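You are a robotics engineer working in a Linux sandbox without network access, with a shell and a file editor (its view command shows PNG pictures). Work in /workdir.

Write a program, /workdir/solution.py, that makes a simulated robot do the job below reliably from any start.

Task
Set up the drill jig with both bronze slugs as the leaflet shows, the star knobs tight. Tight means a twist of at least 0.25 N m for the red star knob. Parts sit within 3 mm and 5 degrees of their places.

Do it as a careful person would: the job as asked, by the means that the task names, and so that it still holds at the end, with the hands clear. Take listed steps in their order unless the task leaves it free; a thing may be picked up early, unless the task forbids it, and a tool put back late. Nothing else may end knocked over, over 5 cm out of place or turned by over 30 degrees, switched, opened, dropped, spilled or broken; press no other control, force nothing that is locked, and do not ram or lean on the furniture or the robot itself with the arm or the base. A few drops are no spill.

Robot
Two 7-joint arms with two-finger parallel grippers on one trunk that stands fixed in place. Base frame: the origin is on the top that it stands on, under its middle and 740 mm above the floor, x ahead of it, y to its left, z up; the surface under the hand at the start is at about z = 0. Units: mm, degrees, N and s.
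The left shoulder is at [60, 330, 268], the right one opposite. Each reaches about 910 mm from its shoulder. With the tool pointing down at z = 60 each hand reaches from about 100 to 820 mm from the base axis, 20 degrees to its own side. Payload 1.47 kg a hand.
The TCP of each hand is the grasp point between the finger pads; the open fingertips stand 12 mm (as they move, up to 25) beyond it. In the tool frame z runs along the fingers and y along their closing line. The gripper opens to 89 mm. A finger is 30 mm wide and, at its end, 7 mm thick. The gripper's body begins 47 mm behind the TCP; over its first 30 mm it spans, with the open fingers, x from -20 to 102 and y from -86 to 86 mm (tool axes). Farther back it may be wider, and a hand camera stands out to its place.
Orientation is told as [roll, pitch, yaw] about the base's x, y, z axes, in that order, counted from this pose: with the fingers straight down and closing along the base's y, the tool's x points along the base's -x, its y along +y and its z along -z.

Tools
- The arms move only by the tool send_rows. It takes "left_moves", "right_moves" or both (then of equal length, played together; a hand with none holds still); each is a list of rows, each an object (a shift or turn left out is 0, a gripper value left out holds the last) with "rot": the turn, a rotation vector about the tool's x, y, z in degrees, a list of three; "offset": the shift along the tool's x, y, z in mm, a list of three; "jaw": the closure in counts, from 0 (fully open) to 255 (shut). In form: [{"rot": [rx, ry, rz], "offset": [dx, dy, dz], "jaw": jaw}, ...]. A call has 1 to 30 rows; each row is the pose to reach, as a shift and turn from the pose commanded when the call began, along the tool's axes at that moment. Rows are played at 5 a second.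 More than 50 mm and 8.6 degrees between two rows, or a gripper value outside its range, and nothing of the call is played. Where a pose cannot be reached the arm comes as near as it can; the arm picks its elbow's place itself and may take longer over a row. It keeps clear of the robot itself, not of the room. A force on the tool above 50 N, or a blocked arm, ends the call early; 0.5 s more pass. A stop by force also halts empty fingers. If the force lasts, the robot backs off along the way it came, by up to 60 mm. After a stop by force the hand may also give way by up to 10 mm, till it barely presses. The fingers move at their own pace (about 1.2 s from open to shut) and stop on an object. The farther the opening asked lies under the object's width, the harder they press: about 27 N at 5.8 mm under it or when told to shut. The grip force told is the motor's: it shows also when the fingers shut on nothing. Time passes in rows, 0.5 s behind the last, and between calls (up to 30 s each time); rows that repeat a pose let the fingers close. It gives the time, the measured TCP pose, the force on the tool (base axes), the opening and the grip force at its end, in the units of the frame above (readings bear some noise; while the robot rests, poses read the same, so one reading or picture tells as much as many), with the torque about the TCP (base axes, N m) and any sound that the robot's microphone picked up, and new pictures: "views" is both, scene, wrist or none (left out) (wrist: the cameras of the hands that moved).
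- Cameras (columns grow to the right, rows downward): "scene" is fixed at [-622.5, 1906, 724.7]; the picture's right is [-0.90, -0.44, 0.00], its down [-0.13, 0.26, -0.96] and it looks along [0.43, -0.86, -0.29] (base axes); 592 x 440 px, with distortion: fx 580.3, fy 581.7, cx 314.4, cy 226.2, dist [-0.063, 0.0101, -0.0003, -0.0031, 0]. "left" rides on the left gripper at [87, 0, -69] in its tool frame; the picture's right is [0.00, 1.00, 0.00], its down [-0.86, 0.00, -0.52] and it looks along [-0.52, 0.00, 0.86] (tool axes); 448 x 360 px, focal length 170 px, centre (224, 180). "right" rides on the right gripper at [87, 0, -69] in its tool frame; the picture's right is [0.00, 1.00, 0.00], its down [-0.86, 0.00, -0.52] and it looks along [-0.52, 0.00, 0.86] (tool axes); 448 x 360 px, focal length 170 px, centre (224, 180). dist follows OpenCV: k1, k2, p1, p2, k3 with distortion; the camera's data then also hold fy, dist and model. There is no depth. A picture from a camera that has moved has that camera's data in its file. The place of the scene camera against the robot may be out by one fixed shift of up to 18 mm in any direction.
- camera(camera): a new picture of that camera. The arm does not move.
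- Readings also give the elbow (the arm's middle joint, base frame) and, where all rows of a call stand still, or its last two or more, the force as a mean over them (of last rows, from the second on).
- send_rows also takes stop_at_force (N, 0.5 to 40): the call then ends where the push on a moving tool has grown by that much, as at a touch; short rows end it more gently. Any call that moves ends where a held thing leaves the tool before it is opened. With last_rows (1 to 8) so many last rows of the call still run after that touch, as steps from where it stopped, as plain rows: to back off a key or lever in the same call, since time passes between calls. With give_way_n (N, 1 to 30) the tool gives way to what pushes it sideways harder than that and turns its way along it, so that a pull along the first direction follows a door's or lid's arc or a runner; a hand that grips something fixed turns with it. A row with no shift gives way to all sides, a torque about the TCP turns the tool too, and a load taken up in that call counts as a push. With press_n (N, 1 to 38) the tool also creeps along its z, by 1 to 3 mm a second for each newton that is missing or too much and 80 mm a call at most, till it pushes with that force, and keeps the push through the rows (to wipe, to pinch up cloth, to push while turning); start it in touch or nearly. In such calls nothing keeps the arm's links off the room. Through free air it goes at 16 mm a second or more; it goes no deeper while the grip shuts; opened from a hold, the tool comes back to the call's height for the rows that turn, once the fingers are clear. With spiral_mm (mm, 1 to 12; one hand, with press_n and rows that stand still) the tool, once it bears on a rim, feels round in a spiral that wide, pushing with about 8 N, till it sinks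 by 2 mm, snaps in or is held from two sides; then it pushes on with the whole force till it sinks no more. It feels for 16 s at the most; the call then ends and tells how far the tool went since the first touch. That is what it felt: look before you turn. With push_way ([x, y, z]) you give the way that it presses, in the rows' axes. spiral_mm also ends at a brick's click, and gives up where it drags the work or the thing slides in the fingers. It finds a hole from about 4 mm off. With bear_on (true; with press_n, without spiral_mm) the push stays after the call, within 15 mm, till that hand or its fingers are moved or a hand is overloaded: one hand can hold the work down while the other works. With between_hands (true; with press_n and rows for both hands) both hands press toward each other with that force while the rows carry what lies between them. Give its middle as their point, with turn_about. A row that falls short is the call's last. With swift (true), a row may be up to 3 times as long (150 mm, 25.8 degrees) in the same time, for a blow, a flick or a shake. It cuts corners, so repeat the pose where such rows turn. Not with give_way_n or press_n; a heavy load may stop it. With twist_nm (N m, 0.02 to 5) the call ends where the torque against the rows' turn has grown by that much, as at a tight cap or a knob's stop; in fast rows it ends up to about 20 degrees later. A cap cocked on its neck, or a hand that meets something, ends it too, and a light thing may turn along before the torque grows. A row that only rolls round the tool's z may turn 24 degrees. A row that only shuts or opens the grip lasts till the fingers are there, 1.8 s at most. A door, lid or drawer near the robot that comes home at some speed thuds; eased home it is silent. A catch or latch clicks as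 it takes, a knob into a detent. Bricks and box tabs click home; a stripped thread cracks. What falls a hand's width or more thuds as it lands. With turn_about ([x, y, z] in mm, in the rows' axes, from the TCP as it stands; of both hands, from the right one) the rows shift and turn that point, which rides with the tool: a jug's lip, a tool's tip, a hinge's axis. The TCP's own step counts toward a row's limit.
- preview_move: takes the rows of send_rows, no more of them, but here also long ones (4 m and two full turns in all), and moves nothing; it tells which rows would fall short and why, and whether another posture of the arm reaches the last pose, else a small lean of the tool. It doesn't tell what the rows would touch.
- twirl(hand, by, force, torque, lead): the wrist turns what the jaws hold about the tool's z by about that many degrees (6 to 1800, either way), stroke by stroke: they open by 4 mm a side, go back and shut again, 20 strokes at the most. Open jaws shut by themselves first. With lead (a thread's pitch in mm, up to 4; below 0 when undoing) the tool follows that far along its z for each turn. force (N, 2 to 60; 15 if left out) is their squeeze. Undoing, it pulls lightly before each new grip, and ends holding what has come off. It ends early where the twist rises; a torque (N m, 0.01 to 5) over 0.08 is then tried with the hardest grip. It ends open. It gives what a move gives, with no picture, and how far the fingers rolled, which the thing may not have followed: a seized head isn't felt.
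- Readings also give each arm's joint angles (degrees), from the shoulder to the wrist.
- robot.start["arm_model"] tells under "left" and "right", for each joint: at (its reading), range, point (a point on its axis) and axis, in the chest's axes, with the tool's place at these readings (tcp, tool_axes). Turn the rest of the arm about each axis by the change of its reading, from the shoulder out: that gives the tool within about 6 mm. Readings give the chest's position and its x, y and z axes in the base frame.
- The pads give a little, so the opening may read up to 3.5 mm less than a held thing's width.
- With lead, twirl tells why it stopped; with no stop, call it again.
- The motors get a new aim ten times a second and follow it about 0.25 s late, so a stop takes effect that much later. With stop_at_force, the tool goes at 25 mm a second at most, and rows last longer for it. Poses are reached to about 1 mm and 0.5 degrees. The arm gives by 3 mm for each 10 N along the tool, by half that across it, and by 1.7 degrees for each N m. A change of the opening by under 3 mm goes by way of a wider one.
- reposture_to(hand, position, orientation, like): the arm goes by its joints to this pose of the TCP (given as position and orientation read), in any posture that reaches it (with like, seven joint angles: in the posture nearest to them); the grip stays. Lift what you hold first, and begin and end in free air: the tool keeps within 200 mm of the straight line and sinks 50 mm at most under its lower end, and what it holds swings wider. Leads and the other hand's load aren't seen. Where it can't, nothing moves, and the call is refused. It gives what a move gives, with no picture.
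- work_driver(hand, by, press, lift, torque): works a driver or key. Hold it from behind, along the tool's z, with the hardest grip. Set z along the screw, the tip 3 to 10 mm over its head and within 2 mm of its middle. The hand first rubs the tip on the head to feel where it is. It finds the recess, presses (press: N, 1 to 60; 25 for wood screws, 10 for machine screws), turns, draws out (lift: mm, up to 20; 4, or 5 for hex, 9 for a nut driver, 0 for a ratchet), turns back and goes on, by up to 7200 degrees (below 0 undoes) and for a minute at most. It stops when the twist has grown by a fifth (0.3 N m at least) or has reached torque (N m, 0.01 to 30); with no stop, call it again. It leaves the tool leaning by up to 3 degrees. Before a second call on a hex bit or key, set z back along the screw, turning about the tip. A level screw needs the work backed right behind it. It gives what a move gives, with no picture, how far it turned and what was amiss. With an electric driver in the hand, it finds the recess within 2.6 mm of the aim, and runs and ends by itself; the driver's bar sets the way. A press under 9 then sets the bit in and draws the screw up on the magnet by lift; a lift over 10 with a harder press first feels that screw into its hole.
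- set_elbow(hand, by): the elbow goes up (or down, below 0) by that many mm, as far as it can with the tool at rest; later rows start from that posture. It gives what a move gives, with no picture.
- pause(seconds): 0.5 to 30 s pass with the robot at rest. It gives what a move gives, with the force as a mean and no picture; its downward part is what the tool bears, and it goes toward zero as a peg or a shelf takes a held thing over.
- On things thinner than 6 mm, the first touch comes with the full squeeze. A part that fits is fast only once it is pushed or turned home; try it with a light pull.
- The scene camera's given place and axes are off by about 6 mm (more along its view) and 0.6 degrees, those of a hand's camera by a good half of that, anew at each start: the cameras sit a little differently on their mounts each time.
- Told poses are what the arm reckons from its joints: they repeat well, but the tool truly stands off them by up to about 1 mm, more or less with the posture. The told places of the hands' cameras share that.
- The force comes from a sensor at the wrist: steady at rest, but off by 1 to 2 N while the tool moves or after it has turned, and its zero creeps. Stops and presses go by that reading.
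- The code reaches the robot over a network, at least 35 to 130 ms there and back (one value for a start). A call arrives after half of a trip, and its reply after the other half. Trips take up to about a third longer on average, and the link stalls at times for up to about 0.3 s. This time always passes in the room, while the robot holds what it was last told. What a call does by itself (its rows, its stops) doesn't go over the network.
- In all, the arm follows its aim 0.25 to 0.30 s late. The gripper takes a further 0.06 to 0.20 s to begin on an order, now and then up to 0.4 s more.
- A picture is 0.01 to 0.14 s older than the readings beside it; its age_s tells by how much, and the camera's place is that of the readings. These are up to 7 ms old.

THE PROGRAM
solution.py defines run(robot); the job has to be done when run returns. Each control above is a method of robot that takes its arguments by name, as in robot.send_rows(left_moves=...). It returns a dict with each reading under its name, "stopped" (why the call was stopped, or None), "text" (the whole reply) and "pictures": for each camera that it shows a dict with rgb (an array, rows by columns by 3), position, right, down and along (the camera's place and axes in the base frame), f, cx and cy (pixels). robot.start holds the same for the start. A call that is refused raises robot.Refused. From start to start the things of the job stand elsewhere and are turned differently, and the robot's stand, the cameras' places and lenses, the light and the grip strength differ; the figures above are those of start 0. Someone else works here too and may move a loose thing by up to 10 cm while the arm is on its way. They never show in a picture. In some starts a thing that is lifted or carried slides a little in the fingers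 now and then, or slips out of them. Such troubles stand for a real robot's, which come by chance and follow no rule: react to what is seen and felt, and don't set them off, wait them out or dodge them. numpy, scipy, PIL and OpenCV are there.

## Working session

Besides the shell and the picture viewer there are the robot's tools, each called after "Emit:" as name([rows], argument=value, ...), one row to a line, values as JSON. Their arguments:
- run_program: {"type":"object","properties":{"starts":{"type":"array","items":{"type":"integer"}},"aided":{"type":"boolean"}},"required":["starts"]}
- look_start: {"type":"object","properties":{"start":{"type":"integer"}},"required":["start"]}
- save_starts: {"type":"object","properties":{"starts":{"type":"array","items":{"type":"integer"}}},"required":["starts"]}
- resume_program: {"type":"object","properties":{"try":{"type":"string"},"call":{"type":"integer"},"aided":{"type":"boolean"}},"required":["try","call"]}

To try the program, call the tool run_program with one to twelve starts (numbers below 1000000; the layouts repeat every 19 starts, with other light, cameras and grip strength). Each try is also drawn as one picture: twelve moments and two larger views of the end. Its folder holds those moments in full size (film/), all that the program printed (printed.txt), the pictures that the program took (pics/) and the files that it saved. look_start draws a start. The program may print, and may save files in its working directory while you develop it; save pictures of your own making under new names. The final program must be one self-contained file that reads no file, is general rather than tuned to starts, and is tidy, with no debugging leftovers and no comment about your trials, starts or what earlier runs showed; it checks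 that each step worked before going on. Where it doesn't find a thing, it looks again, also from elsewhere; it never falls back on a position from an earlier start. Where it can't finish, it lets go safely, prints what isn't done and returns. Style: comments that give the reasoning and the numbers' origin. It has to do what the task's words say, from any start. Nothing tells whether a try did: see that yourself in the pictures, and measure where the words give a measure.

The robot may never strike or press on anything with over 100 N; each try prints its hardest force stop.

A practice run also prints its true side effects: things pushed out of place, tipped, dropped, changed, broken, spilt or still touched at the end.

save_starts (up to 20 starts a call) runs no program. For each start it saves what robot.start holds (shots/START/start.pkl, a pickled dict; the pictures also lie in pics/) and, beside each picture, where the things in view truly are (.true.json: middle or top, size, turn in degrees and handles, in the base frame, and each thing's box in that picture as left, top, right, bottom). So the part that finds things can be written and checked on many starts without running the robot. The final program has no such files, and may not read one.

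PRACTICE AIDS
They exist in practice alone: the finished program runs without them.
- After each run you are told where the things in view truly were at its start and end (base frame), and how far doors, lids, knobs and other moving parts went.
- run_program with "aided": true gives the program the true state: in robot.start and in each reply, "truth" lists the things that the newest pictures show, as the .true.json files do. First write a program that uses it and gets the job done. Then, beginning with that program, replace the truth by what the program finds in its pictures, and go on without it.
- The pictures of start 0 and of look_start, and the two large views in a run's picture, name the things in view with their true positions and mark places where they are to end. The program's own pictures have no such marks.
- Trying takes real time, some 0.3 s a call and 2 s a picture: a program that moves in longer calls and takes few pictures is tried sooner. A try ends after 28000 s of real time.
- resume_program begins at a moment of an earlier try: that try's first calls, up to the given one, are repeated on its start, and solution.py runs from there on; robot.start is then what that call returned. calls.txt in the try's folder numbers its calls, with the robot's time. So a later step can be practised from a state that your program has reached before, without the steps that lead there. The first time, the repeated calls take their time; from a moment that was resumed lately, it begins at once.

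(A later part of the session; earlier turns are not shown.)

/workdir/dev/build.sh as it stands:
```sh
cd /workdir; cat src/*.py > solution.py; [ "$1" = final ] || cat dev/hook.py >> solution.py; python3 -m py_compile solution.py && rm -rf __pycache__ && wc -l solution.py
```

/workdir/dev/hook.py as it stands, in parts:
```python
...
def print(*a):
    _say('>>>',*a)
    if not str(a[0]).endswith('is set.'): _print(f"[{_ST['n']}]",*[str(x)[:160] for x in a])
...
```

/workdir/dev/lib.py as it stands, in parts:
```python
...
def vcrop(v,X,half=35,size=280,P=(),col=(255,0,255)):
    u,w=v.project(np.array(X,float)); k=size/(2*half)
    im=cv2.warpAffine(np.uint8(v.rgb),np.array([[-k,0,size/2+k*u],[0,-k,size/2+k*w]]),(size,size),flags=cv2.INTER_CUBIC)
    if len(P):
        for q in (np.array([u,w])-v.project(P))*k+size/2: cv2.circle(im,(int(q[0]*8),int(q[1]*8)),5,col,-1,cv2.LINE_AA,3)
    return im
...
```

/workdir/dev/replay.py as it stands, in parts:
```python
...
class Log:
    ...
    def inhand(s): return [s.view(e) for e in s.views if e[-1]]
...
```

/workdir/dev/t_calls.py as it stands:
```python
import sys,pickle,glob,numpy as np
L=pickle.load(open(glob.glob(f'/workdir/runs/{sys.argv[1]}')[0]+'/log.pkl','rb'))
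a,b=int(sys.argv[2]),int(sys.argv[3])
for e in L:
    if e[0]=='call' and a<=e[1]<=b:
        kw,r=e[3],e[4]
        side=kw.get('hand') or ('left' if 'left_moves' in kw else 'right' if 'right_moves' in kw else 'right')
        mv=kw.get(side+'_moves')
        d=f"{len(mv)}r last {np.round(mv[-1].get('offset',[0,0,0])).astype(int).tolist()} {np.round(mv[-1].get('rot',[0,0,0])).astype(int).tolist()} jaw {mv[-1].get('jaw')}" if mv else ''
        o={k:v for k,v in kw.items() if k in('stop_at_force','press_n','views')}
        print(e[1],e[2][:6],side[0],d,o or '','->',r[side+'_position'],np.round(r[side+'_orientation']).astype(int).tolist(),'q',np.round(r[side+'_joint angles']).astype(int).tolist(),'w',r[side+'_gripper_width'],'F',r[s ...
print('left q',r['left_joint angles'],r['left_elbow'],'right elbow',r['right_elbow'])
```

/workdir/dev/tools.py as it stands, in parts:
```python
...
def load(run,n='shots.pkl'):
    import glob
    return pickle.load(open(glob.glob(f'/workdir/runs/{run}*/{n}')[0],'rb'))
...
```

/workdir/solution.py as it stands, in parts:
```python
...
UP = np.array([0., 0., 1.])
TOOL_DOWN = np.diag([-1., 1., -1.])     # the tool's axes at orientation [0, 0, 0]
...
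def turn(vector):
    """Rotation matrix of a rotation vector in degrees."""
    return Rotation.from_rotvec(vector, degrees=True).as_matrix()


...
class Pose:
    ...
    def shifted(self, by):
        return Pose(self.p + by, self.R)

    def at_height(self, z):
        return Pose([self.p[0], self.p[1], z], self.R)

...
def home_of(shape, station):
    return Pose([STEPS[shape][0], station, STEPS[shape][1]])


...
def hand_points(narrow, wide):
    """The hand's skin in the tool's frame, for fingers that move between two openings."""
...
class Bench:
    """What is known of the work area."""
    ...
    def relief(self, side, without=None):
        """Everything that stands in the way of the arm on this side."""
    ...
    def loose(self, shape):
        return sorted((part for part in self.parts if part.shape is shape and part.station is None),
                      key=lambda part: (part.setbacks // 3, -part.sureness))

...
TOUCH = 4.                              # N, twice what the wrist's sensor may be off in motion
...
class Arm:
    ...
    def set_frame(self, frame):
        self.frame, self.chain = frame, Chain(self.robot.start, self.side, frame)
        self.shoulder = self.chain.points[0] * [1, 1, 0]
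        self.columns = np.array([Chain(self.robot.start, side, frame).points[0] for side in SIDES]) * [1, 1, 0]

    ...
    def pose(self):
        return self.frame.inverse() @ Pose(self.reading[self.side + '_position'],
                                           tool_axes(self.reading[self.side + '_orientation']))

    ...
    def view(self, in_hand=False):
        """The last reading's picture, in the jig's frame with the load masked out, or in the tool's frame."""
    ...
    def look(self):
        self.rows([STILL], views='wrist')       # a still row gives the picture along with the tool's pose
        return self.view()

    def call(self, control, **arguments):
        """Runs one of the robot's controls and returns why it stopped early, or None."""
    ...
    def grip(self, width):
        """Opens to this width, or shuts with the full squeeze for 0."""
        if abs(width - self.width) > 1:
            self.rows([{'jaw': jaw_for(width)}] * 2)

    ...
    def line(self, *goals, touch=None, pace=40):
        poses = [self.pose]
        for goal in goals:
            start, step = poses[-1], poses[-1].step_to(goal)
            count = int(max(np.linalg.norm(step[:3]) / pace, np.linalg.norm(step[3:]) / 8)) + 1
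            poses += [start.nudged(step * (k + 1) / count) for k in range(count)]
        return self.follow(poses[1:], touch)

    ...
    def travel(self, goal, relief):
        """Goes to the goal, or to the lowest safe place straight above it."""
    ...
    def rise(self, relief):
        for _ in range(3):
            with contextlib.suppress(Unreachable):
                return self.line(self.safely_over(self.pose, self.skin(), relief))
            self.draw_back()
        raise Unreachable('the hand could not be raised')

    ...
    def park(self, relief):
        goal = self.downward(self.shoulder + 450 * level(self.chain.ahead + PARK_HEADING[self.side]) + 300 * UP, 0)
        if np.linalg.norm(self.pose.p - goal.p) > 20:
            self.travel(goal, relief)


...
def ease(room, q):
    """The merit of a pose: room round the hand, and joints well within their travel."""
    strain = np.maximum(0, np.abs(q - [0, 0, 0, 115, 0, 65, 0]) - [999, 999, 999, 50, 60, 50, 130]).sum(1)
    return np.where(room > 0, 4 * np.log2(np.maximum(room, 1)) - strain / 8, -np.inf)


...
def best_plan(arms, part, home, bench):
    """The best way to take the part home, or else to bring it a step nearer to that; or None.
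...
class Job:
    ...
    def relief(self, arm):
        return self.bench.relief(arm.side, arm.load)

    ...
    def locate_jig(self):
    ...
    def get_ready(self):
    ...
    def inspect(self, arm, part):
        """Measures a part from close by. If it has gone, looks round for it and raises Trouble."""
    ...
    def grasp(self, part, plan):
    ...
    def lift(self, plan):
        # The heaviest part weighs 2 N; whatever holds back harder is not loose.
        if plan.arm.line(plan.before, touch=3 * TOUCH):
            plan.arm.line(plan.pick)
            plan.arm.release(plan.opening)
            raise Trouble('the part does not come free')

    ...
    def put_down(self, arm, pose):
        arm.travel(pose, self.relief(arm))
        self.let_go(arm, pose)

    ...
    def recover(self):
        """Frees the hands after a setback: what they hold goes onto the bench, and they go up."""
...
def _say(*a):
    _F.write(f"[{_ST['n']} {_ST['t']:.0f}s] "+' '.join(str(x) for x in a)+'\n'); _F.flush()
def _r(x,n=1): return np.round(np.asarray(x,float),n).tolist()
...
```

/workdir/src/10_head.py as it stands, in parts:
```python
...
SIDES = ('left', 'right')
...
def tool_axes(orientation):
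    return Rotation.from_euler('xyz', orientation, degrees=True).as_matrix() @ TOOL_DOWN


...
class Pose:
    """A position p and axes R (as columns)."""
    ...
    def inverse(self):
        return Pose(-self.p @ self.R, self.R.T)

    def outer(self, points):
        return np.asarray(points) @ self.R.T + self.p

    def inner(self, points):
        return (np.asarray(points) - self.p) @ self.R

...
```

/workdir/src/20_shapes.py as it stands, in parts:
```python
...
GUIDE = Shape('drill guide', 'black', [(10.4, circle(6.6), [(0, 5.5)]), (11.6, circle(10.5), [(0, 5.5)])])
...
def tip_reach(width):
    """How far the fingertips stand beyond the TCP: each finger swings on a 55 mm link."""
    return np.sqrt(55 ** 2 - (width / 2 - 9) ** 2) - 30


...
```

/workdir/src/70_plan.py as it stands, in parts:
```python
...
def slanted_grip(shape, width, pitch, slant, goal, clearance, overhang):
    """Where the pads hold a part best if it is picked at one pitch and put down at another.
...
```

```bash
cd /workdir; grep -h "inhand" runs/015_start76/dev.txt | cut -c1-120; python3 dev/t_calls.py '015_start76' 303 309 | cut -c1-200;  python3 dev/t_calls.py '015_start76' 446 452 | cut -c1-200; python3 dev/t_calls.py '015_start76' 468 472 | cut -c1-220; python3 dev/t_calls.py '015_start76' 504 505 | cut -c1-220; python3 dev/t_calls.py '015_start76' 552 559 | cut -c1-200; grep -h "STOP\|inhand" runs/015_start49/dev.txt | cut -c1-140
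```

```text
[92 169s] inhand [0.4, 0.1, 0.2, 0.0, -0.2, -0.0] sup 0.68 ex 29 true-est [-0.2, 0.3, 0.0] tilt 1
[112 206s] inhand [0.3, 0.2, 0.2, 0.1, -0.2, -0.0] sup 0.71 ex 33 true-est [-0.1, 0.1, 0.4] tilt 0
[132 242s] inhand [-0.1, 0.2, 0.1, 0.0, -0.1, -0.0] sup 0.77 ex 80 true-est [-0.0, -0.0, 0.0] tilt 0
[151 276s] inhand [0.4, 0.2, 0.3, 0.0, -0.2, -0.0] sup 0.77 ex 80 true-est [-0.1, 0.4, 0.4] tilt 0
[185 341s] inhand [0.2, -0.0, 0.3, 0.0, 0.1, 0.0] sup 0.84 ex 52 true-est [0.2, -0.1, -0.2] tilt 0
[224 419s] inhand [0.2, -0.1, 0.2, 0.0, 0.1, -0.0] sup 0.85 ex 46 true-est [0.5, 0.4, 0.6] tilt 0
[257 483s] inhand [0.6, 0.3, 0.1, 0.1, 0.1, -0.1] sup 0.74 ex 72 true-est [0.1, 0.0, 1.2] tilt 2
[277 522s] inhand [0.4, 0.3, 0.3, 0.0, 0.1, -0.1] sup 0.80 ex 85 true-est [-0.7, 0.4, -0.2] tilt 0
[417 791s] inhand [0.1, 0.2, 0.1, 0.0, -0.0, -0.0] sup 0.75 ex 36 true-est [-0.5, -0.0, 0.4] tilt 1
303 repost l   -> [190.4, 353.6, 108.4] [0, -30, -168] q [-11, -32, 0, 166, 1, 75, 0] w 34.8 F [-0.4, -0.5, -0.5]  
304 send_r l 5r last [12, 0, 82] [0, 0, 0] jaw None {'stop_at_force': 4.0} -> [160.1, 347.5, 32.5] [0, -30, -167] q [-12, -21, 0, 176, 1, 56, 0] w 34.8 F [0.1, -0.1, 0.2]  
305 send_r l 2r last [0, 0, 0] [0, 0, 0] jaw 255  -> [160.2, 347.6, 32.6] [0, -30, -167] q [-12, -21, 0, 176, 1, 56, 0] w 22.0 F [0.0, 0.0, 0.6]  
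306 send_r l 3r last [12, 1, -40] [0, 0, 0] jaw None {'stop_at_force': 12.0} -> [191.0, 353.2, 61.2] [0, -30, -168] q [-11, -21, 0, 169, 1, 63, 1] w 22.0 F [0.2, 0.0, -0.8]  
307 send_r l 3r last [-26, 0, -44] [0, 0, 0] jaw None  -> [189.9, 352.8, 110.8] [0, -30, -168] q [-11, -32, 0, 166, 1, 76, 1] w 22.0 F [0.6, 0.1, -0.6]  
308 send_r l 21r last [27, 158, -23] [-29, 2, 120] jaw None  -> [252.8, 224.4, 118.6] [45, 22, 97] q [12, -3, -8, 146, 23, 82, -101] w 0.0 F [-0.3, -1.0, -0.3] stopped in row 20 (left hand): the held 
309 pause r   -> [-363.7, -482.7, 300.0] [0, 0, 20] q [-154, -6, -6, 111, -1, 74, 1] w 88.8 F [-1.2, 0.0, 0.1]  
left q [12.2, -3.1, -8.1, 146.2, 22.7, 81.6, -100.6] [96.7, 330.1, 562.9] right elbow [36.9, -335.0, 565.0]
446 send_r l 2r last [-26, 1, 15] [0, 0, 0] jaw None  -> [175.9, -45.7, 105.3] [0, 60, 4] q [45, 25, 4, 118, 42, 85, -151] w 35.2 F [-0.1, -0.9, 0.4]  
447 send_r l 4r last [-67, -1, 39] [0, 0, 0] jaw None {'stop_at_force': 4.0} -> [176.3, -46.4, 27.5] [0, 60, 4] q [46, 35, 3, 116, 44, 78, -156] w 35.2 F [-0.3, -0.2, 0.0]  
448 send_r l 2r last [0, 0, 0] [0, 0, 0] jaw 255  -> [176.3, -46.4, 27.3] [0, 60, 4] q [46, 35, 3, 116, 44, 78, -156] w 22.0 F [-0.3, 0.2, 0.4]  
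449 send_r l 2r last [26, 0, -15] [0, 0, 0] jaw None {'stop_at_force': 12.0} -> [175.9, -46.7, 57.6] [0, 60, 4] q [45, 31, 4, 117, 43, 80, -154] w 22.0 F [0.3, 0.0, -0.3]  
450 send_r l 3r last [67, 0, -39] [0, 0, 0] jaw None  -> [175.7, -46.3, 134.8] [0, 60, 4] q [44, 21, 4, 118, 42, 88, -148] w 22.0 F [0.2, 0.0, -0.4]  
451 send_r l 20r last [12, -39, 20] [24, -71, -91] jaw None  -> [155.0, -68.9, 125.5] [19, -27, 72] q [77, 22, -2, 106, 3, 85, -30] w 0.0 F [0.7, 0.3, -0.3] stopped in row 18 (left hand): the held thi
452 pause r   -> [-363.7, -483.8, 300.7] [0, 0, 20] q [-153, -6, -6, 111, -1, 74, 0] w 88.8 F [-1.0, -0.2, 0.3]  
left q [76.9, 21.8, -1.9, 105.5, 2.7, 85.0, -29.9] [97.1, 177.0, 520.0] right elbow [37.0, -334.9, 565.0]
468 repost l   -> [66.4, -84.8, 130.9] [45, 7, 46] q [70, 25, 4, 105, 25, 89, -71] w 34.4 F [0.5, -0.2, -0.5]  
469 repost l   -> [58.7, -96.5, 165.7] [0, 75, -26] q [65, 39, 2, 92, 41, 112, -148] w 34.4 F [0.3, -0.4, -0.2]  
470 send_r l 3r last [-63, 0, 17] [0, 0, 0] jaw None  -> [58.7, -95.6, 99.9] [1, 75, -25] q [64, 47, 3, 91, 40, 107, -152] w 34.4 F [0.6, -0.5, 0.0]  
471 send_r l 4r last [-75, -1, 19] [0, 0, 0] jaw None {'stop_at_force': 4.0} -> [59.3, -96.1, 32.5] [-1, 75, -27] q [65, 56, 3, 88, 39, 102, -155] w 34.4 F [-0.1, 0.5, 0.1] stopped in row 3 (left hand): the force on the 
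472 send_r l 3r last [66, 0, -17] [0, 0, 0] jaw None  -> [59.3, -95.4, 100.9] [-1, 75, -27] q [63, 46, 5, 92, 39, 106, -151] w 34.4 F [-0.1, -0.2, -0.3]  
left q [63.0, 46.5, 4.6, 91.7, 39.1, 106.0, -151.4] [169.0, 107.0, 432.1] right elbow [37.0, -334.9, 565.0]
504 repost l   -> [54.3, -101.3, 100.9] [0, 75, -50] q [72, 59, 5, 67, 27, 122, -154] w 34.8 F [0.5, -0.7, -0.7]  
505 send_r l 4r last [-76, 0, 20] [0, 0, 0] jaw None {'stop_at_force': 4.0} -> [54.7, -101.6, 31.7] [0, 75, -50] q [71, 68, 6, 62, 24, 118, -156] w 34.8 F [-0.2, 0.6, 1.5] stopped in row 3 (left hand): the force on the t
left q [71.4, 68.5, 5.9, 62.3, 24.1, 118.5, -155.8] [148.0, 52.0, 326.9] right elbow [37.0, -334.9, 565.0]
552 repost r   -> [121.5, -136.6, 107.3] [0, -15, -30] q [84, -43, 2, 173, -15, 57, -55] w 35.2 F [-0.8, -0.4, 0.5]  
553 send_r r 4r last [21, 0, 75] [0, 0, 0] jaw None {'stop_at_force': 4.0} -> [121.5, -136.4, 30.1] [0, -15, -30] q [78, -22, 4, 177, -23, 33, -48] w 35.2 F [-0.1, 0.4, 0.2]  
554 send_r r 2r last [0, 0, 0] [0, 0, 0] jaw 255  -> [121.5, -136.4, 30.1] [0, -15, -30] q [78, -22, 4, 177, -23, 33, -48] w 21.6 F [0.0, 0.2, 0.2]  
555 send_r r 2r last [-7, 0, -29] [0, 0, 0] jaw None {'stop_at_force': 12.0} -> [121.1, -136.4, 60.0] [0, -15, -30] q [82, -32, 3, 176, -18, 43, -52] w 21.6 F [0.1, -0.1, -0.8]  
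556 send_r r 3r last [-20, 0, -72] [0, 0, 0] jaw None  -> [122.0, -135.4, 134.7] [0, -15, -30] q [84, -46, 2, 170, -14, 64, -57] w 21.6 F [0.1, -0.2, -0.5]  
557 send_r r 21r last [-44, 102, -18] [-31, -45, 132] jaw None  -> [204.6, -66.5, 163.4] [53, 20, -164] q [58, 10, 28, 127, -32, 96, 94] w 21.6 F [1.0, -0.1, -1.3]  
558 send_r r 10r last [37, -50, 7] [-12, 17, 65] jaw None  -> [241.9, -33.7, 139.1] [24, 71, 145] q [69, 31, 17, 110, -40, 109, 154] w 0.0 F [0.8, -0.6, -1.1] stopped in row 10 (right hand): the held 
559 pause r   -> [242.0, -33.4, 139.5] [24, 71, 145] q [69, 31, 17, 110, -40, 110, 154] w 0.0 F [0.8, -0.4, -1.0]  
left q [-153.7, -5.8, -6.1, 111.5, -0.5, 74.3, 0.2] [38.0, 334.9, 565.1] right elbow [116.0, -142.0, 492.0]
[92 171s] inhand [0.0, 0.2, 0.1, 0.1, -0.1, -0.0] sup 0.75 ex 35 true-est [-0.5, 0.4, -0.2] tilt 1
[111 206s] inhand [0.2, 0.2, 0.2, 0.1, -0.1, -0.0] sup 0.67 ex 28 true-est [-0.7, 0.4, -0.0] tilt 0
[152 289s] inhand [-0.6, 0.1, -0.3, 0.0, -0.0, 0.0] sup 0.72 ex 72 true-est [-0.2, 0.6, -0.1] tilt 0
[171 321s] STOP send_rows stopped in row 2 (right hand): the held thing left the tool; the commanded pose is now the measured one
[186 346s] inhand [0.3, 0.1, 0.4, 0.0, -0.0, 0.0] sup 0.70 ex 68 true-est [-0.5, 0.3, -0.2] tilt 0
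[190 359s] STOP send_rows stopped in row 3 (right hand): it sank and bears again, or is held from two sides; the commanded pose is now the m
[193 377s] STOP send_rows stopped in row 3 (right hand): it sank and bears again, or is held from two sides; the commanded pose is now the m
[197 382s] inhand [-1.2, 0.0, 3.5, 0.0, -3.4, 0.0] sup 0.68 ex 64 true-est [1.0, 1.2, 1.2] tilt 1
[201 390s] STOP send_rows stopped in row 3 (right hand): it sank and bears again, or is held from two sides; the commanded pose is now the m
[220 421s] inhand [0.1, 0.1, 0.2, 0.0, 0.2, 0.0] sup 0.85 ex 41 true-est [0.2, 0.7, -0.4] tilt 0
[239 454s] inhand [-0.2, 0.1, 0.1, 0.0, 0.2, 0.0] sup 0.82 ex 50 true-est [-0.4, -0.2, -0.4] tilt 0
[260 489s] inhand [-0.6, 0.2, -0.2, 0.0, -0.0, 0.1] sup 0.85 ex 91 true-est [-0.4, 0.1, -0.5] tilt 1
[282 530s] inhand [-0.1, 0.2, -0.0, 0.0, 0.2, 0.2] sup 0.89 ex 100 true-est [-0.3, 0.2, -0.5] tilt 1
[302 564s] inhand [-0.4, 0.1, -0.3, -0.0, 0.0, 0.0] sup 0.79 ex 38 true-est [-0.1, 1.0, 0.8] tilt 0
[322 598s] inhand [-0.3, 0.0, -0.1, -0.0, 0.0, 0.0] sup 0.76 ex 30 true-est [0.7, 0.2, 0.5] tilt 0
[356 656s] inhand [-0.3, -0.2, -0.1, 0.0, 0.0, -0.0] sup 0.80 ex 30 true-est [0.1, -0.3, 0.4] tilt 1
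[360 663s] STOP send_rows stopped in row 3 (left hand): it sank and bears again, or is held from two sides; the commanded pose is now the me
[379 695s] inhand [-0.2, -0.1, -0.1, 0.0, 0.1, -0.0] sup 0.81 ex 31 true-est [-0.3, -0.1, 0.4] tilt 1
[399 730s] inhand [-0.2, -0.1, -0.1, -0.0, 0.0, 0.1] sup 0.81 ex 41 true-est [0.4, 0.3, -0.7] tilt 0
[405 899s] STOP twirl the twist at the wrist rose to the torque asked for
[467 1013s] inhand [0.3, 0.1, 0.2, 0.0, 0.0, 0.2] sup 0.88 ex 47 true-est [-0.2, -0.1, 0.5] tilt 0
[473 1185s] STOP twirl the twist at the wrist rose to the torque asked for
```

View /workdir/runs/015_start76/film.png

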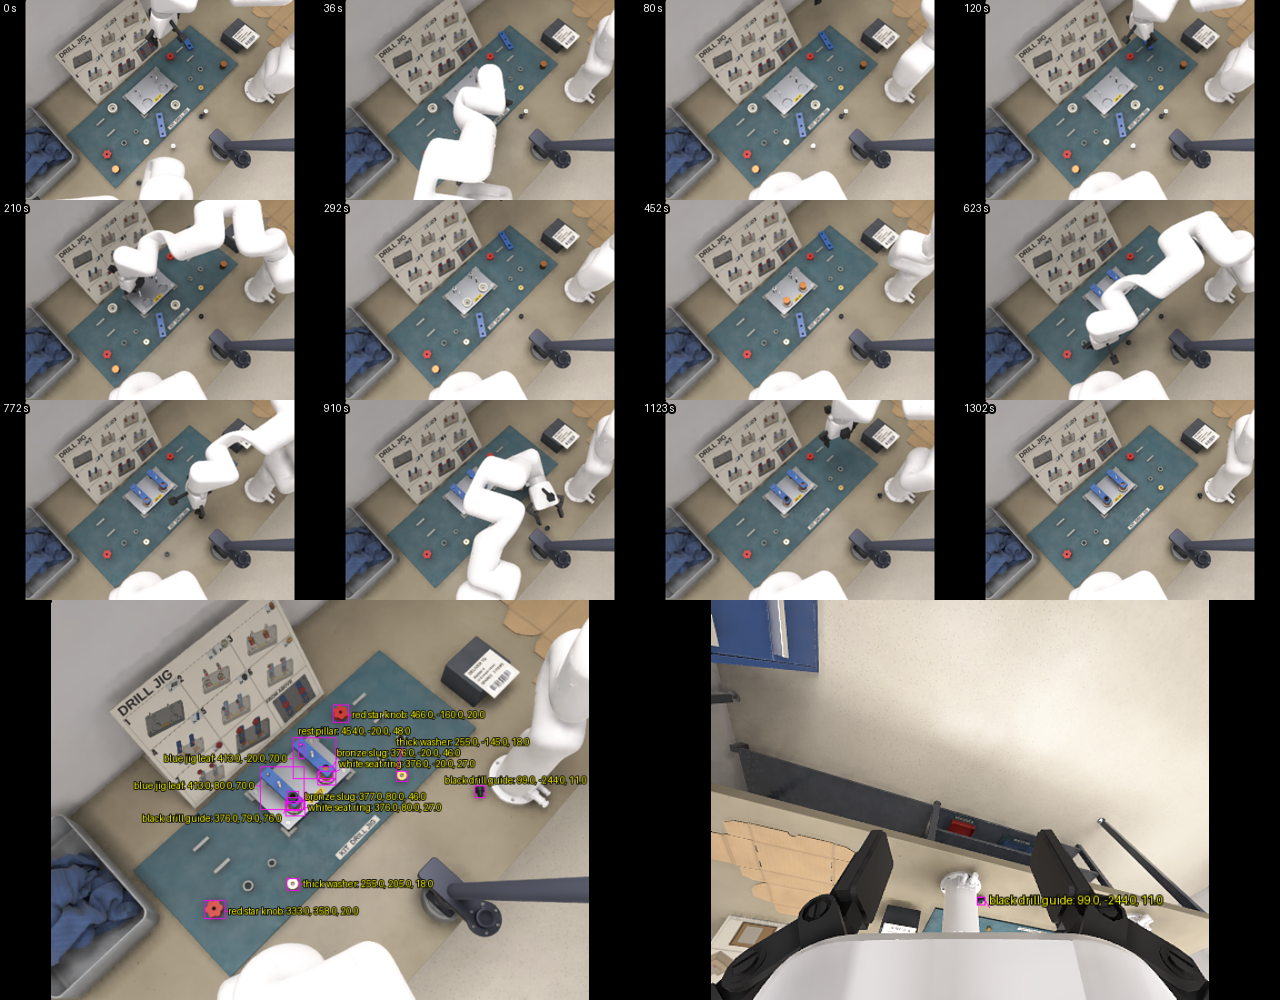

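```bash
cd /workdir; cat > dev/t_x.py <<'E'
exec(open('/workdir/dev/replay.py').read())
for run in ('015_start76','013_start57','013_start48'):
    L=Log(run); print(run)
    truth=None
    for n,e in sorted(L.calls.items()):
        kw,r=e[3],e[4]
        for side in SIDES:
            mv=kw.get(side+'_moves')
            if mv and mv[-1].get('jaw')==255:
                tool=Pose(r[side+'_position'],tool_axes(r[side+'_orientation'])); w=r[side+'_gripper_width']
                if tool.tilt>170 or w<5: continue
                t=min(truth,key=lambda t:np.linalg.norm(np.array(t['centre'])-tool.outer([0,0,22])))
                c=tool.inner(t['centre'])
                slip=[m for m in range(n,n+9) if 'left the tool' in (L.calls[m][4]['stopped'] or '')]
                print(n,side,t['name'],'tilt',t['tilt'],'slant',round(180-tool.tilt),'centre x,y,deep',np.round([c[0],c[1],tip_reach(w)-c[2]],1),'w',w,'force',r[side+'_gripper_force'],'SLIP' if slip else '',[L.calls[m][4][side+'_gripper_width'] for m in range(n,n+7)])
        if r.get('truth'): truth=r['truth']
print(truth[0])
for a in ((180,-30,90,1.5,19),(180,60,90,1.5,99),(180,75,90,1.5,99),(90,75,0,1.5,99),(90,-15,0,1.5,99),(-90,-15,0,1.5,99),(-90,-30,0,1.5,99),(90,60,0,1.5,99),(180,-15,-90,1.5,99),(180,-30,-90,1.5,99),(180,0,180,1.5,99),(-69,-15,0,1.5,99)):
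    f=slanted_grip(GUIDE,21,*a)
    if f:
        g=f[1].inverse(); e=g.outer([[0,0,z] for z in GUIDE.widest]); print(a,round(f[0],1),'fall',round(f[2],1),'ends (x,deep)',np.round(np.c_[e[:,0],tip_reach(21)-e[:,2]],1).tolist(),'centre',np.round([g.p[0],tip_reach(21)-g.p[2]],1))
    else: print(a,None)
E
python3 dev/t_x.py
```

```text
015_start76
203 left bronze slug tilt 0 slant 15 centre x,y,deep [ 4.1 -0.1 13.8] w 29.6 force 28.0  [29.6, 29.6, 29.6, 29.6, 29.6, 29.6, 43.2]
305 left black drill guide tilt 180 slant 30 centre x,y,deep [7.  0.6 4.1] w 22.0 force 28.3 SLIP [22.0, 22.0, 22.0, 0.0, 0.0, 0.0, 0.0]
341 right black drill guide tilt 180 slant 60 centre x,y,deep [-7.7  0.6  5.7] w 21.6 force 27.6  [21.6, 21.6, 21.6, 21.6, 21.6, 21.6, 21.6]
389 right black drill guide tilt 68 slant 15 centre x,y,deep [-5.8 -0.5  2.4] w 21.6 force 27.8  [21.6, 21.6, 21.6, 21.6, 21.6, 21.6, 21.6]
448 left black drill guide tilt 180 slant 60 centre x,y,deep [-7.5  0.4  5.3] w 22.0 force 28.0 SLIP [22.0, 22.0, 22.0, 0.0, 0.0, 0.0, 0.0]
523 left black drill guide tilt 180 slant 60 centre x,y,deep [-7.5  0.   5.6] w 21.6 force 28.1  [21.6, 21.6, 21.6, 21.6, 21.6, 21.6, 21.6]
554 right black drill guide tilt 90 slant 15 centre x,y,deep [-6.7  0.5  3.5] w 21.6 force 28.0 SLIP [21.6, 21.6, 21.6, 21.6, 0.0, 0.0, 0.0]
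013_start57
204 left bronze slug tilt 0 slant 15 centre x,y,deep [ 4.1 -0.7 14. ] w 29.6 force 28.4  [29.6, 29.6, 29.6, 29.6, 29.6, 29.6, 43.1]
373 left black drill guide tilt 180 slant 60 centre x,y,deep [-8.4  0.2  5.9] w 22.0 force 27.6  [22.0, 22.0, 22.0, 22.0, 22.0, 22.0, 22.0]
402 right black drill guide tilt 90 slant 15 centre x,y,deep [-6.8  0.6  4. ] w 21.7 force 27.8  [21.7, 21.7, 21.7, 21.7, 21.7, 21.7, 21.7]
013_start48
184 left bronze slug tilt 90 slant 15 centre x,y,deep [ 0.2 -0.7  7.9] w 29.1 force 28.2  [29.1, 29.1, 29.1, 29.1, 29.1, 29.1, 29.1]
382 left black drill guide tilt 180 slant 30 centre x,y,deep [ 6.2 -0.9  5.8] w 21.6 force 27.7  [21.6, 21.6, 21.6, 21.6, 21.6, 21.6, 21.6]
445 right black drill guide tilt 68 slant 45 centre x,y,deep [-5.2  0.3  2. ] w 21.6 force 27.8  [21.6, 21.6, 21.6, 21.6, 21.6, 21.6, 21.6]
{'name': 'white seat ring', 'centre': [376.0, 80.0, 27.0], 'size': [42.0, 42.0, 22.0], 'yaw': 12.0, 'tilt': 0, 'foot_top_z': [16.0, 38.0]}
(180, -30, 90, 1.5, 19) None
(180, 60, 90, 1.5, 99) 4.9 fall 7.5 ends (x,deep) [[-7.4, 6.1], [-17.5, 0.3]] centre [-8.   5.8]
(180, 75, 90, 1.5, 99) 7.6 fall 1.9 ends (x,deep) [[-6.1, 5.6], [-17.3, 2.6]] centre [-6.6  5.5]
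(90, 75, 0, 1.5, 99) 11.9 fall 0.0 ends (x,deep) [[-6.9, 2.7], [-9.9, 13.9]] centre [-7.1  3.3]
(90, -15, 0, 1.5, 99) 12.4 fall 0.0 ends (x,deep) [[9.9, 7.8], [-1.3, 4.8]] centre [9.3 7.7]
(-90, -15, 0, 1.5, 99) 11.3 fall 0.0 ends (x,deep) [[-6.7, 3.4], [4.5, 6.4]] centre [-6.1  3.5]
(-90, -30, 0, 1.5, 99) 5.4 fall 0.0 ends (x,deep) [[-4.5, -1.4], [5.6, 4.4]] centre [-4.  -1.1]
(90, 60, 0, 1.5, 99) 9.2 fall 0.0 ends (x,deep) [[-4.2, -0.8], [-10.0, 9.3]] centre [-4.5 -0.3]
(180, -15, -90, 1.5, 99) 3.8 fall 3.5 ends (x,deep) [[-3.4, 4.9], [-0.4, -6.3]] centre [-3.2  4.3]
(180, -30, -90, 1.5, 99) 1.0 fall 12.0 ends (x,deep) [[6.1, 5.4], [11.9, -4.7]] centre [6.4 4.9]
(180, 0, 180, 1.5, 99) 9.7 fall 0.0 ends (x,deep) [[7.0, 9.6], [7.0, -2.0]] centre [7. 9.]
(-69, -15, 0, 1.5, 99) 12.4 fall 0.0 ends (x,deep) [[-6.4, 2.7], [2.9, 9.6]] centre [-6.   3.1]
```

```bash
cd /workdir; bash dev/build.sh; cat >> solution.py <<'E'

def _run(robot):
    job=Job(robot); job.get_ready(); pics=[]
    part=min(job.bench.loose(GUIDE),key=lambda p:abs(p.pose.p[1]))
    for rep in range(3):
        try:
            plan=best_plan(job.workers,part,home_of(GUIDE,50),job.bench)
            job.inspect(plan.arm,part); plan=best_plan(job.workers,part,home_of(GUIDE,50),job.bench); arm=plan.arm
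            if not plan.aside: break
            job.grasp(part,plan); arm.look(); arm.view(in_hand=True); job.lift(plan); arm.look(); arm.view(in_hand=True)
            rel=job.relief(arm); arm.rise(rel); here=arm.pose
            for k in range(2):
                arm.call('pause',seconds=8); arm.look(); arm.view(in_hand=True)
            for k in range(2):
                arm.travel(plan.aside,rel); arm.look(); arm.view(in_hand=True)
                arm.travel(here,rel); arm.look(); arm.view(in_hand=True)
            job.put_down(arm,plan.aside)
        except Trouble as e:
            print(e); job.recover()
            part=min(job.bench.loose(GUIDE),key=lambda p:abs(p.pose.p[1]))
E
```

```text
1909 solution.py
```

Emit:
run_program(starts=[76,57], aided=true)

```text
start 76: the program ran to its end; ended at 388 s after 188 calls; force stops 0; side effects: none; picture: runs/016_start76/film.png
truly, at the start (base frame, mm): white seat ring middle [470.0, 205.0, 19.0], turned -90.0 degrees; bronze slug middle [260.0, 373.0, 26.0], turned 111.0 degrees; rest pillar middle [160.0, -67.0, 31.0], turned -48.0 degrees; blue jig leaf middle [263.0, 108.0, 14.0], turned 55.0 degrees; black drill guide middle [156.0, 346.0, 11.0], turned -37.0 degrees; thick washer middle [255.0, 205.0, 18.0], turned -90.0 degrees; white seat ring middle [280.0, -1.0, 19.0], turned -134.0 degrees; bronze slug middle [254.0, -302.0, 26.0], turned -147.0 degrees; rest pillar middle [157.0, 141.0, 31.0], turned -178.0 degrees; blue jig leaf middle [478.0, -283.0, 14.0], turned -108.0 degrees; black drill guide middle [163.0, -47.0, 11.0], turned 74.0 degrees; thick washer middle [255.0, -145.0, 18.0], turned -90.0 degrees; red star knob middle [333.0, 358.0, 20.0], turned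 -7.0 degrees; red star knob middle [466.0, -160.0, 20.0], turned -155.0 degrees; jig base middle [410.0, 30.0, 51.0], turned -90.0 degrees; drill jig leaflet middle [638.0, 30.0, 133.0], turned -90.0 degrees
truly, at the end (base frame, mm): white seat ring middle [470.0, 205.0, 19.0], turned -90.0 degrees; bronze slug middle [260.0, 373.0, 26.0], turned 111.0 degrees; rest pillar middle [160.0, -67.0, 31.0], turned -47.0 degrees; blue jig leaf middle [263.0, 108.0, 14.0], turned 55.0 degrees; thick washer middle [255.0, 205.0, 18.0], turned -90.0 degrees; white seat ring middle [280.0, -1.0, 19.0], turned -134.0 degrees; bronze slug middle [254.0, -302.0, 26.0], turned -147.0 degrees; rest pillar middle [157.0, 141.0, 31.0], turned -178.0 degrees; blue jig leaf middle [478.0, -283.0, 14.0], turned -108.0 degrees; black drill guide middle [253.0, -117.0, 19.0], turned 25.0 degrees; thick washer middle [255.0, -145.0, 18.0], turned -90.0 degrees; red star knob middle [333.0, 358.0, 20.0], turned -7.0 degrees; red star knob middle [466.0, -160.0, 20.0], turned -155.0 degrees; jig kit board middle [370.0, 30.0, 10.0], turned -90.0 degrees; jig base middle [410.0, 30.0, 51.0], turned -90.0 degrees; drill jig leaflet middle [638.0, 30.0, 133.0], turned -90.0 degrees
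truly, parts that move: brown mailer left lid wing turns from 90 (shut) to 0 (open) degrees: 0 at the start, 0 to 0 on the way, 0 at the end; brown mailer left back ear turns from 90 (shut) to 0 (open) degrees: 0 at the start, 0 to 0 on the way, 0 at the end; brown mailer left outer wall turns from 90 (shut) to 0 (open) degrees: 0 at the start, 0 to 0 on the way, 0 at the end; brown mailer back wall turns from 90 (shut) to 0 (open) degrees: -0 at the start, -0 to -0 on the way, -0 at the end; brown mailer front wall turns from 90 (shut) to 0 (open) degrees: 0 at the start, 0 to 0 on the way, 0 at the end; brown mailer left front ear turns from 90 (shut) to 0 (open) degrees: -0 at the start, -0 to -0 on the way, -0 at the end; brown mailer left wall top turns from 90 (shut) to 0 (open) degrees: 0 at the start, 0 to 0 on the way, 0 at the end
[178] the drill guide slipped out of the fingers
[186] the drill guide is not where it was

start 57: the program ran to its end; ended at 447 s after 212 calls; force stops 0; side effects: none; picture: runs/016_start57/film.png
truly, at the start (base frame, mm): white seat ring middle [470.0, 205.0, 19.0], turned -90.0 degrees; bronze slug middle [260.0, 373.0, 26.0], turned 111.0 degrees; rest pillar middle [160.0, -67.0, 31.0], turned -48.0 degrees; blue jig leaf middle [263.0, 108.0, 14.0], turned 55.0 degrees; black drill guide middle [156.0, 346.0, 11.0], turned -37.0 degrees; thick washer middle [255.0, 205.0, 18.0], turned -90.0 degrees; white seat ring middle [280.0, -1.0, 19.0], turned -134.0 degrees; bronze slug middle [254.0, -302.0, 26.0], turned -147.0 degrees; rest pillar middle [157.0, 141.0, 31.0], turned -178.0 degrees; blue jig leaf middle [478.0, -283.0, 14.0], turned -108.0 degrees; black drill guide middle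 [163.0, -47.0, 11.0], turned 74.0 degrees; thick washer middle [255.0, -145.0, 18.0], turned -90.0 degrees; red star knob middle [333.0, 358.0, 20.0], turned -7.0 degrees; red star knob middle [466.0, -160.0, 20.0], turned -155.0 degrees; jig base middle [410.0, 30.0, 51.0], turned -90.0 degrees; jig kit board middle [370.0, 30.0, 10.0], turned -90.0 degrees
truly, at the end (base frame, mm): white seat ring middle [470.0, 205.0, 19.0], turned -90.0 degrees; bronze slug middle [260.0, 373.0, 26.0], turned 111.0 degrees; rest pillar middle [160.0, -67.0, 31.0], turned -48.0 degrees; blue jig leaf middle [263.0, 108.0, 14.0], turned 55.0 degrees; black drill guide middle [156.0, 346.0, 11.0], turned -37.0 degrees; thick washer middle [255.0, 205.0, 18.0], turned -90.0 degrees; white seat ring middle [280.0, -1.0, 19.0], turned -134.0 degrees; bronze slug middle [254.0, -302.0, 26.0], turned -147.0 degrees; rest pillar middle [157.0, 141.0, 31.0], turned -178.0 degrees; blue jig leaf middle [478.0, -283.0, 14.0], turned -108.0 degrees; black drill guide middle [402.0, -146.0, 19.0], turned 89.0 degrees; thick washer middle [254.0, -145.0, 18.0], turned -90.0 degrees; red star knob middle [333.0, 358.0, 20.0], turned -7.0 degrees; red star knob middle [466.0, -160.0, 20.0], turned -155.0 degrees; jig base middle [410.0, 30.0, 51.0], turned -90.0 degrees; jig kit board middle [370.0, 30.0, 10.0], turned -90.0 degrees
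truly, parts that move: brown mailer back wall turns from 90 (shut) to 0 (open) degrees: -0 at the start, -0 to -0 on the way, -0 at the end; brown mailer left back ear turns from 90 (shut) to 0 (open) degrees: 0 at the start, 0 to 0 on the way, 0 at the end
```

```bash
cd /workdir; for r in 76 57; do grep -v " find \|calib" runs/016_start$r/dev.txt | cut -c1-150; done; cat > dev/t_x.py <<'E'
exec(open('/workdir/dev/replay.py').read())
rows=[]
for run in ('016_start76','016_start57'):
    L=Log(run); print(run); V=L.inhand(); ims=[]
    for v in V:
        r=L.calls[v.n][4]; tool=Pose(r[v.side+'_position'],tool_axes(r[v.side+'_orientation']))
        T=[t for t in r['truth'] if 'guide' in t['name']]
        if T:
            t=min(T,key=lambda t:np.linalg.norm(np.array(t['centre'])-tool.outer([0,0,22]))); c=tool.inner(t['centre'])
            print(v.n,r['time_s'],'slant',round(180-tool.tilt),np.round([c[0],c[1],tip_reach(22)-c[2]],1),t['tilt'],v.width,'plan',v.held and np.round([v.held.p[0],tip_reach(22)-v.held.p[2]],1))
        im=vcrop(v,[0,0,18],35,150); cv2.putText(im,str(v.n),(2,12),0,0.45,(255,255,0)); ims.append(im)
    ims+=[np.zeros_like(ims[0])]*(-len(ims)%8)
    rows+=[np.hstack(ims[k:k+8]) for k in range(0,len(ims),8)]
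cv2.imwrite('/tmp/a.png',np.uint8(255*(np.vstack(rows)[:,:,::-1]/255)**0.6))
E
python3 dev/t_x.py
```

```text
[77 133s] ready 158s real
[92 178s] inspected left drill guide [-246.9, -76.6, 10.9] 180 true-est [-0.0, -0.0, 0.1] tilt 180
[92 178s] plan right merit 5.0 slant 15 aside ([-120.0, -117.0, 30.0], 75)
[108 214s] grasped w 21.6 want 21.0 err [0.7, 0.5, 0.1]
[147 299s] inspected right drill guide [-129.1, -102.0, 18.4] 90 true-est [0.1, 0.4, 0.6] tilt 90
[147 299s] plan right merit 25.8 slant 30 aside ([-112.0, -110.0, 35.0], 60)
[151 309s] grasped w 21.6 want 21.0 err [0.3, -0.9, 0.1]
[177 370s] STOP send_rows stopped in row 18 (right hand): the held thing left the tool; the commanded pose is now the measured one
[177 370s] TEXT send_rows heard: thud
[178 372s] >>> the drill guide slipped out of the fingers
[186 384s] >>> the drill guide is not where it was
[188 388s] end 447s real {'send_rows': 157, 'reposture_to': 145, 'send_rowsV': 79, 'pause': 40}
[74 123s] ready 145s real
[80 146s] inspected right drill guide [-246.4, -78.6, 11.0] 180 true-est [-0.2, 0.1, -0.0] tilt 180
[80 146s] plan left merit 28.0 slant 0 aside ([-255.0, -168.0, 27.0], 0)
[96 182s] grasped w 21.7 want 21.0 err [0.9, 0.4, -0.4]
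[123 236s] inspected left drill guide [-255.1, -176.1, 10.9] 180 true-est [0.4, -0.1, 0.1] tilt 180
[123 236s] plan left merit 27.9 slant 60 aside ([-241.0, -183.0, 31.0], 30)
[130 254s] grasped w 21.7 want 21.0 err [0.2, -0.4, -0.1]
[172 344s] inspected left drill guide [-255.0, -175.3, 10.6] 90 true-est [0.3, 0.1, 0.4] tilt 90
[172 344s] plan left merit 13.2 slant 15 aside ([-24.0, -175.0, 30.0], 75)
[176 357s] grasped w 22.0 want 21.0 err [0.2, 0.1, -0.5]
[212 447s] end 501s real {'reposture_to': 144, 'send_rowsV': 83, 'send_rows': 195, 'pause': 50}
016_start76
109 215.1 slant 15 [-3.7  0.2  4.1] 180 21.6 plan [-3.2  4.3]
111 218.1 slant 15 [-4.2 -0.3  4. ] 180 21.6 plan [-3.2  4.3]
114 228.9 slant 15 [-3.6 -0.2  4.1] 180 21.6 plan [-3.2  4.3]
116 238.5 slant 15 [-3.6 -0.2  4.1] 180 21.6 plan [-3.2  4.3]
120 246.8 slant 75 [-3.6  0.1  3.9] 90 21.6 plan [-3.2  4.3]
125 255.8 slant 15 [-3.9 -0.2  3.8] 180 21.6 plan [-3.2  4.3]
129 264.3 slant 75 [-4.1  0.2  4.3] 90 21.6 plan [-3.2  4.3]
133 272.8 slant 15 [-3.4  0.1  4. ] 180 21.6 plan [-3.2  4.3]
152 309.9 slant 30 [-4.   0.1 -0.7] 90 21.6 plan [-4.  -1.1]
154 312.9 slant 30 [-3.9 -0.3 -0.2] 90 21.6 plan [-4.  -1.1]
157 323.7 slant 30 [-4.2  0.3 -0.4] 90 21.6 plan [-4.  -1.1]
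159 333.3 slant 30 [-4.2  0.3 -0.4] 90 21.6 plan [-4.  -1.1]
163 341.2 slant 60 [-3.7  0.1 -0.6] 0 21.6 plan [-4.  -1.1]
167 348.9 slant 30 [-3.3 -0.1 -0.8] 90 21.6 plan [-4.  -1.1]
171 356.7 slant 60 [-4.3  0.2 -0.6] 0 21.6 plan [-4.  -1.1]
175 364.5 slant 30 [-3.8  0.2 -0.7] 90 21.6 plan [-4.  -1.1]
016_start57
97 182.6 slant 0 [ 6.9 -0.2  9.4] 180 21.7 plan [7. 9.]
99 185.6 slant 1 [7.7 0.1 9.1] 179 21.7 plan [7. 9.]
102 196.3 slant 1 [ 6.4 -0.6  9.3] 179 21.7 plan [7. 9.]
104 205.9 slant 1 [ 6.4 -0.6  9.3] 179 21.7 plan [7. 9.]
106 208.3 slant 0 [ 6.8 -0.7  9. ] 180 21.7 plan [7. 9.]
108 210.8 slant 0 [6.7 0.2 8.9] 179 21.7 plan [7. 9.]
110 213.2 slant 0 [ 7.6 -0.5  9.7] 180 21.7 plan [7. 9.]
112 215.7 slant 0 [7.  0.2 9.7] 180 21.7 plan [7. 9.]
131 254.5 slant 60 [-7.8  0.1  6. ] 180 21.7 plan [-8.   5.8]
133 257.4 slant 60 [-8.1  0.6  5.9] 179 21.7 plan [-8.   5.8]
136 268.2 slant 60 [-8.2  0.3  6.1] 179 21.7 plan [-8.   5.8]
138 277.7 slant 60 [-8.2  0.3  6.1] 179 21.7 plan [-8.   5.8]
143 287.2 slant 30 [-7.2 -0.8  6.2] 90 21.7 plan [-8.   5.8]
148 296.5 slant 60 [-8.1  0.4  5.7] 180 21.7 plan [-8.   5.8]
153 306.5 slant 30 [-6.8 -0.5  6.2] 90 21.7 plan [-8.   5.8]
158 316.6 slant 60 [-8.2  0.5  6. ] 180 21.7 plan [-8.   5.8]
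177 358.1 slant 15 [-6.4  0.2  4.4] 90 22.0 plan [-6.1  3.5]
179 361.1 slant 15 [-6.6  0.8  4.2] 90 22.0 plan [-6.1  3.5]
182 371.9 slant 15 [-6.8  0.2  4.7] 90 22.0 plan [-6.1  3.5]
184 381.4 slant 15 [-6.8  0.2  4.7] 90 22.0 plan [-6.1  3.5]
189 393.4 slant 75 [-7.6 -0.4  4.6] 0 22.0 plan [-6.1  3.5]
194 405.2 slant 15 [-6.5  0.5  4.7] 90 22.0 plan [-6.1  3.5]
199 417.1 slant 75 [-6.5 -0.5  4.3] 0 22.0 plan [-6.1  3.5]
204 429.0 slant 15 [-7.   0.3  4.5] 90 22.0 plan [-6.1  3.5]
```

View /tmp/a.png

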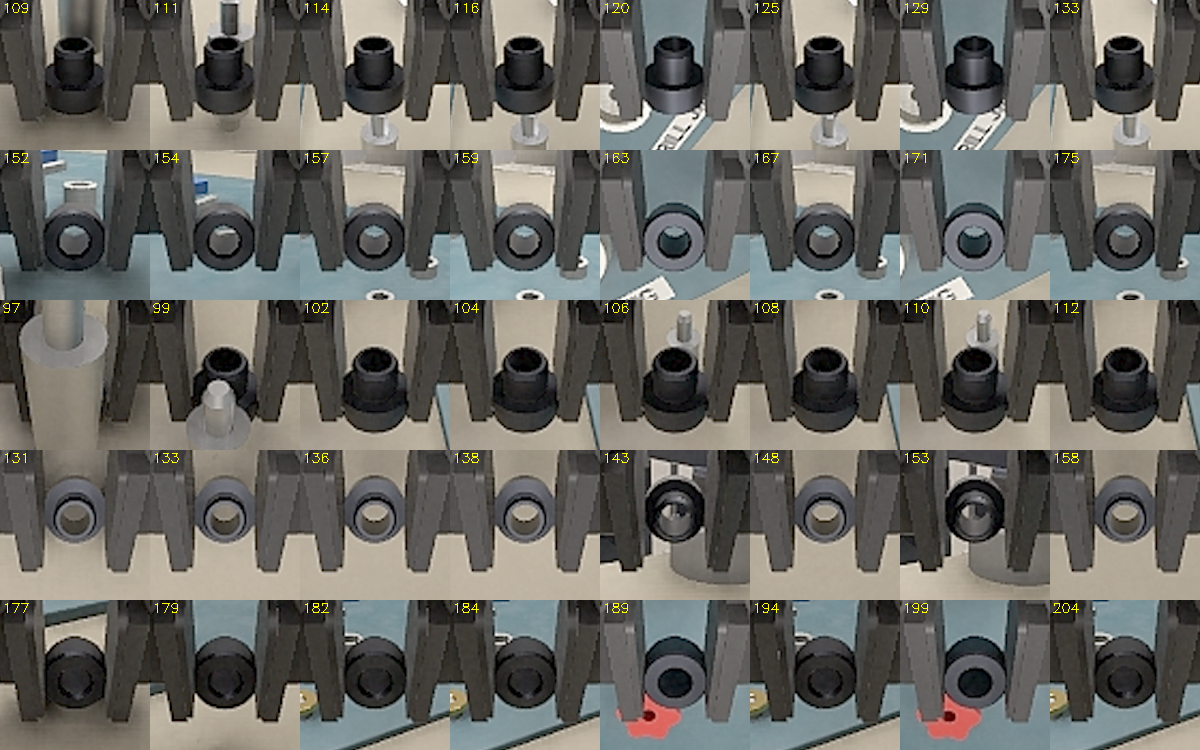

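```bash
cd /workdir; python3 - <<'E'
import pickle
for run,ns in (('015_start76',(471,487,505)),('013_start57',(409,))):
    L=pickle.load(open(f'runs/{run}/log.pkl','rb'))
    for e in L:
        if e[0]=='call' and e[1] in ns: print(e[1],e[4]['stopped'],e[4]['left_torque'],e[4]['right_torque'])
E
bash dev/build.sh; cat >> solution.py <<'E'

def _run(robot):
    job=Job(robot); L,R=job.arms
    jig=job.locate_jig(); b=Bench(jig,job.shoulders); job.bench=b
    for a in job.arms: a.set_frame(jig)
    L.park(b.relief('left')); arm=R; arm.grip(30); rel=b.relief('right')
    for slant in (55,60,65,70,75,80,90,-30,-35,-40):
        found=None
        for xy in ((-300,-60),(-260,-150),(-250,60),(-250,-230)):
            poses=[Pose([*xy,130],turn(yaw*UP)@turn([0,slant,0])@TOOL_DOWN) for yaw in range(0,360,10)]
            room,q=arm.room(poses,hand_points(30,30),rel); low=[p.at_height(60) for p in poses]; room2,_=arm.room(low,hand_points(30,30),rel)
            ok=[k for k,p in enumerate(poses) if room[k]>=8 and room2[k] and p.outer([0,0,-150])[0]<-240 and p.outer([100,0,-60])[0]<-215]
            if ok: found=poses[max(ok,key=lambda k:ease(room,q)[k])]; break
        if not found: _say('none',slant); continue
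        try:
            arm.travel(found,rel); arm.line(found.at_height(75),touch=TOUCH); t=arm.line(found.at_height(5),touch=TOUCH,pace=2.5); z=(jig@arm.pose).p[2]
            arm.call('pause',seconds=0.5); f0,t0=np.array(arm.reading['right_force']),np.array(arm.reading['right_torque'])
            arm.line(arm.pose.shifted(-3*UP)); arm.call('pause',seconds=0.5); f,tq=arm.reading['right_force']-f0,arm.reading['right_torque']-t0
            T=(jig@arm.pose); lever=np.cross(f,tq)/(f@f)*1000; lever=lever-f*(lever[2]+T.p[2])/f[2]
            _say('slant',slant,'touch',t,'z',z,_r(T.p),'F',_r(f),'contact in tool',_r(lever@T.R))
            if slant in (75,-35): robot.camera(camera='scene')
            arm.line(found)
        except Trouble as e: _say(slant,e)
E
```

```text
471 stopped in row 3 (left hand): the force on the tool changed by as much as was asked; the commanded pose now lies on the row's line, as far along as the tool got [-0.01, -0.02, 0.04] [-0.05, -0.16, 0.08]
487 stopped in row 3 (left hand): the force on the tool changed by as much as was asked; the commanded pose now lies on the row's line, as far along as the tool got [0.04, 0.01, -0.09] [-0.04, -0.16, 0.08]
505 stopped in row 3 (left hand): the force on the tool changed by as much as was asked; the commanded pose now lies on the row's line, as far along as the tool got [-0.09, -0.13, 0.01] [-0.03, -0.22, 0.08]
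409 stopped in row 3 (right hand): the force on the tool changed by as much as was asked; the commanded pose now lies on the row's line, as far along as the tool got [-0.09, -0.02, -0.02] [-0.01, -0.01, -0.01]
1909 solution.py
```

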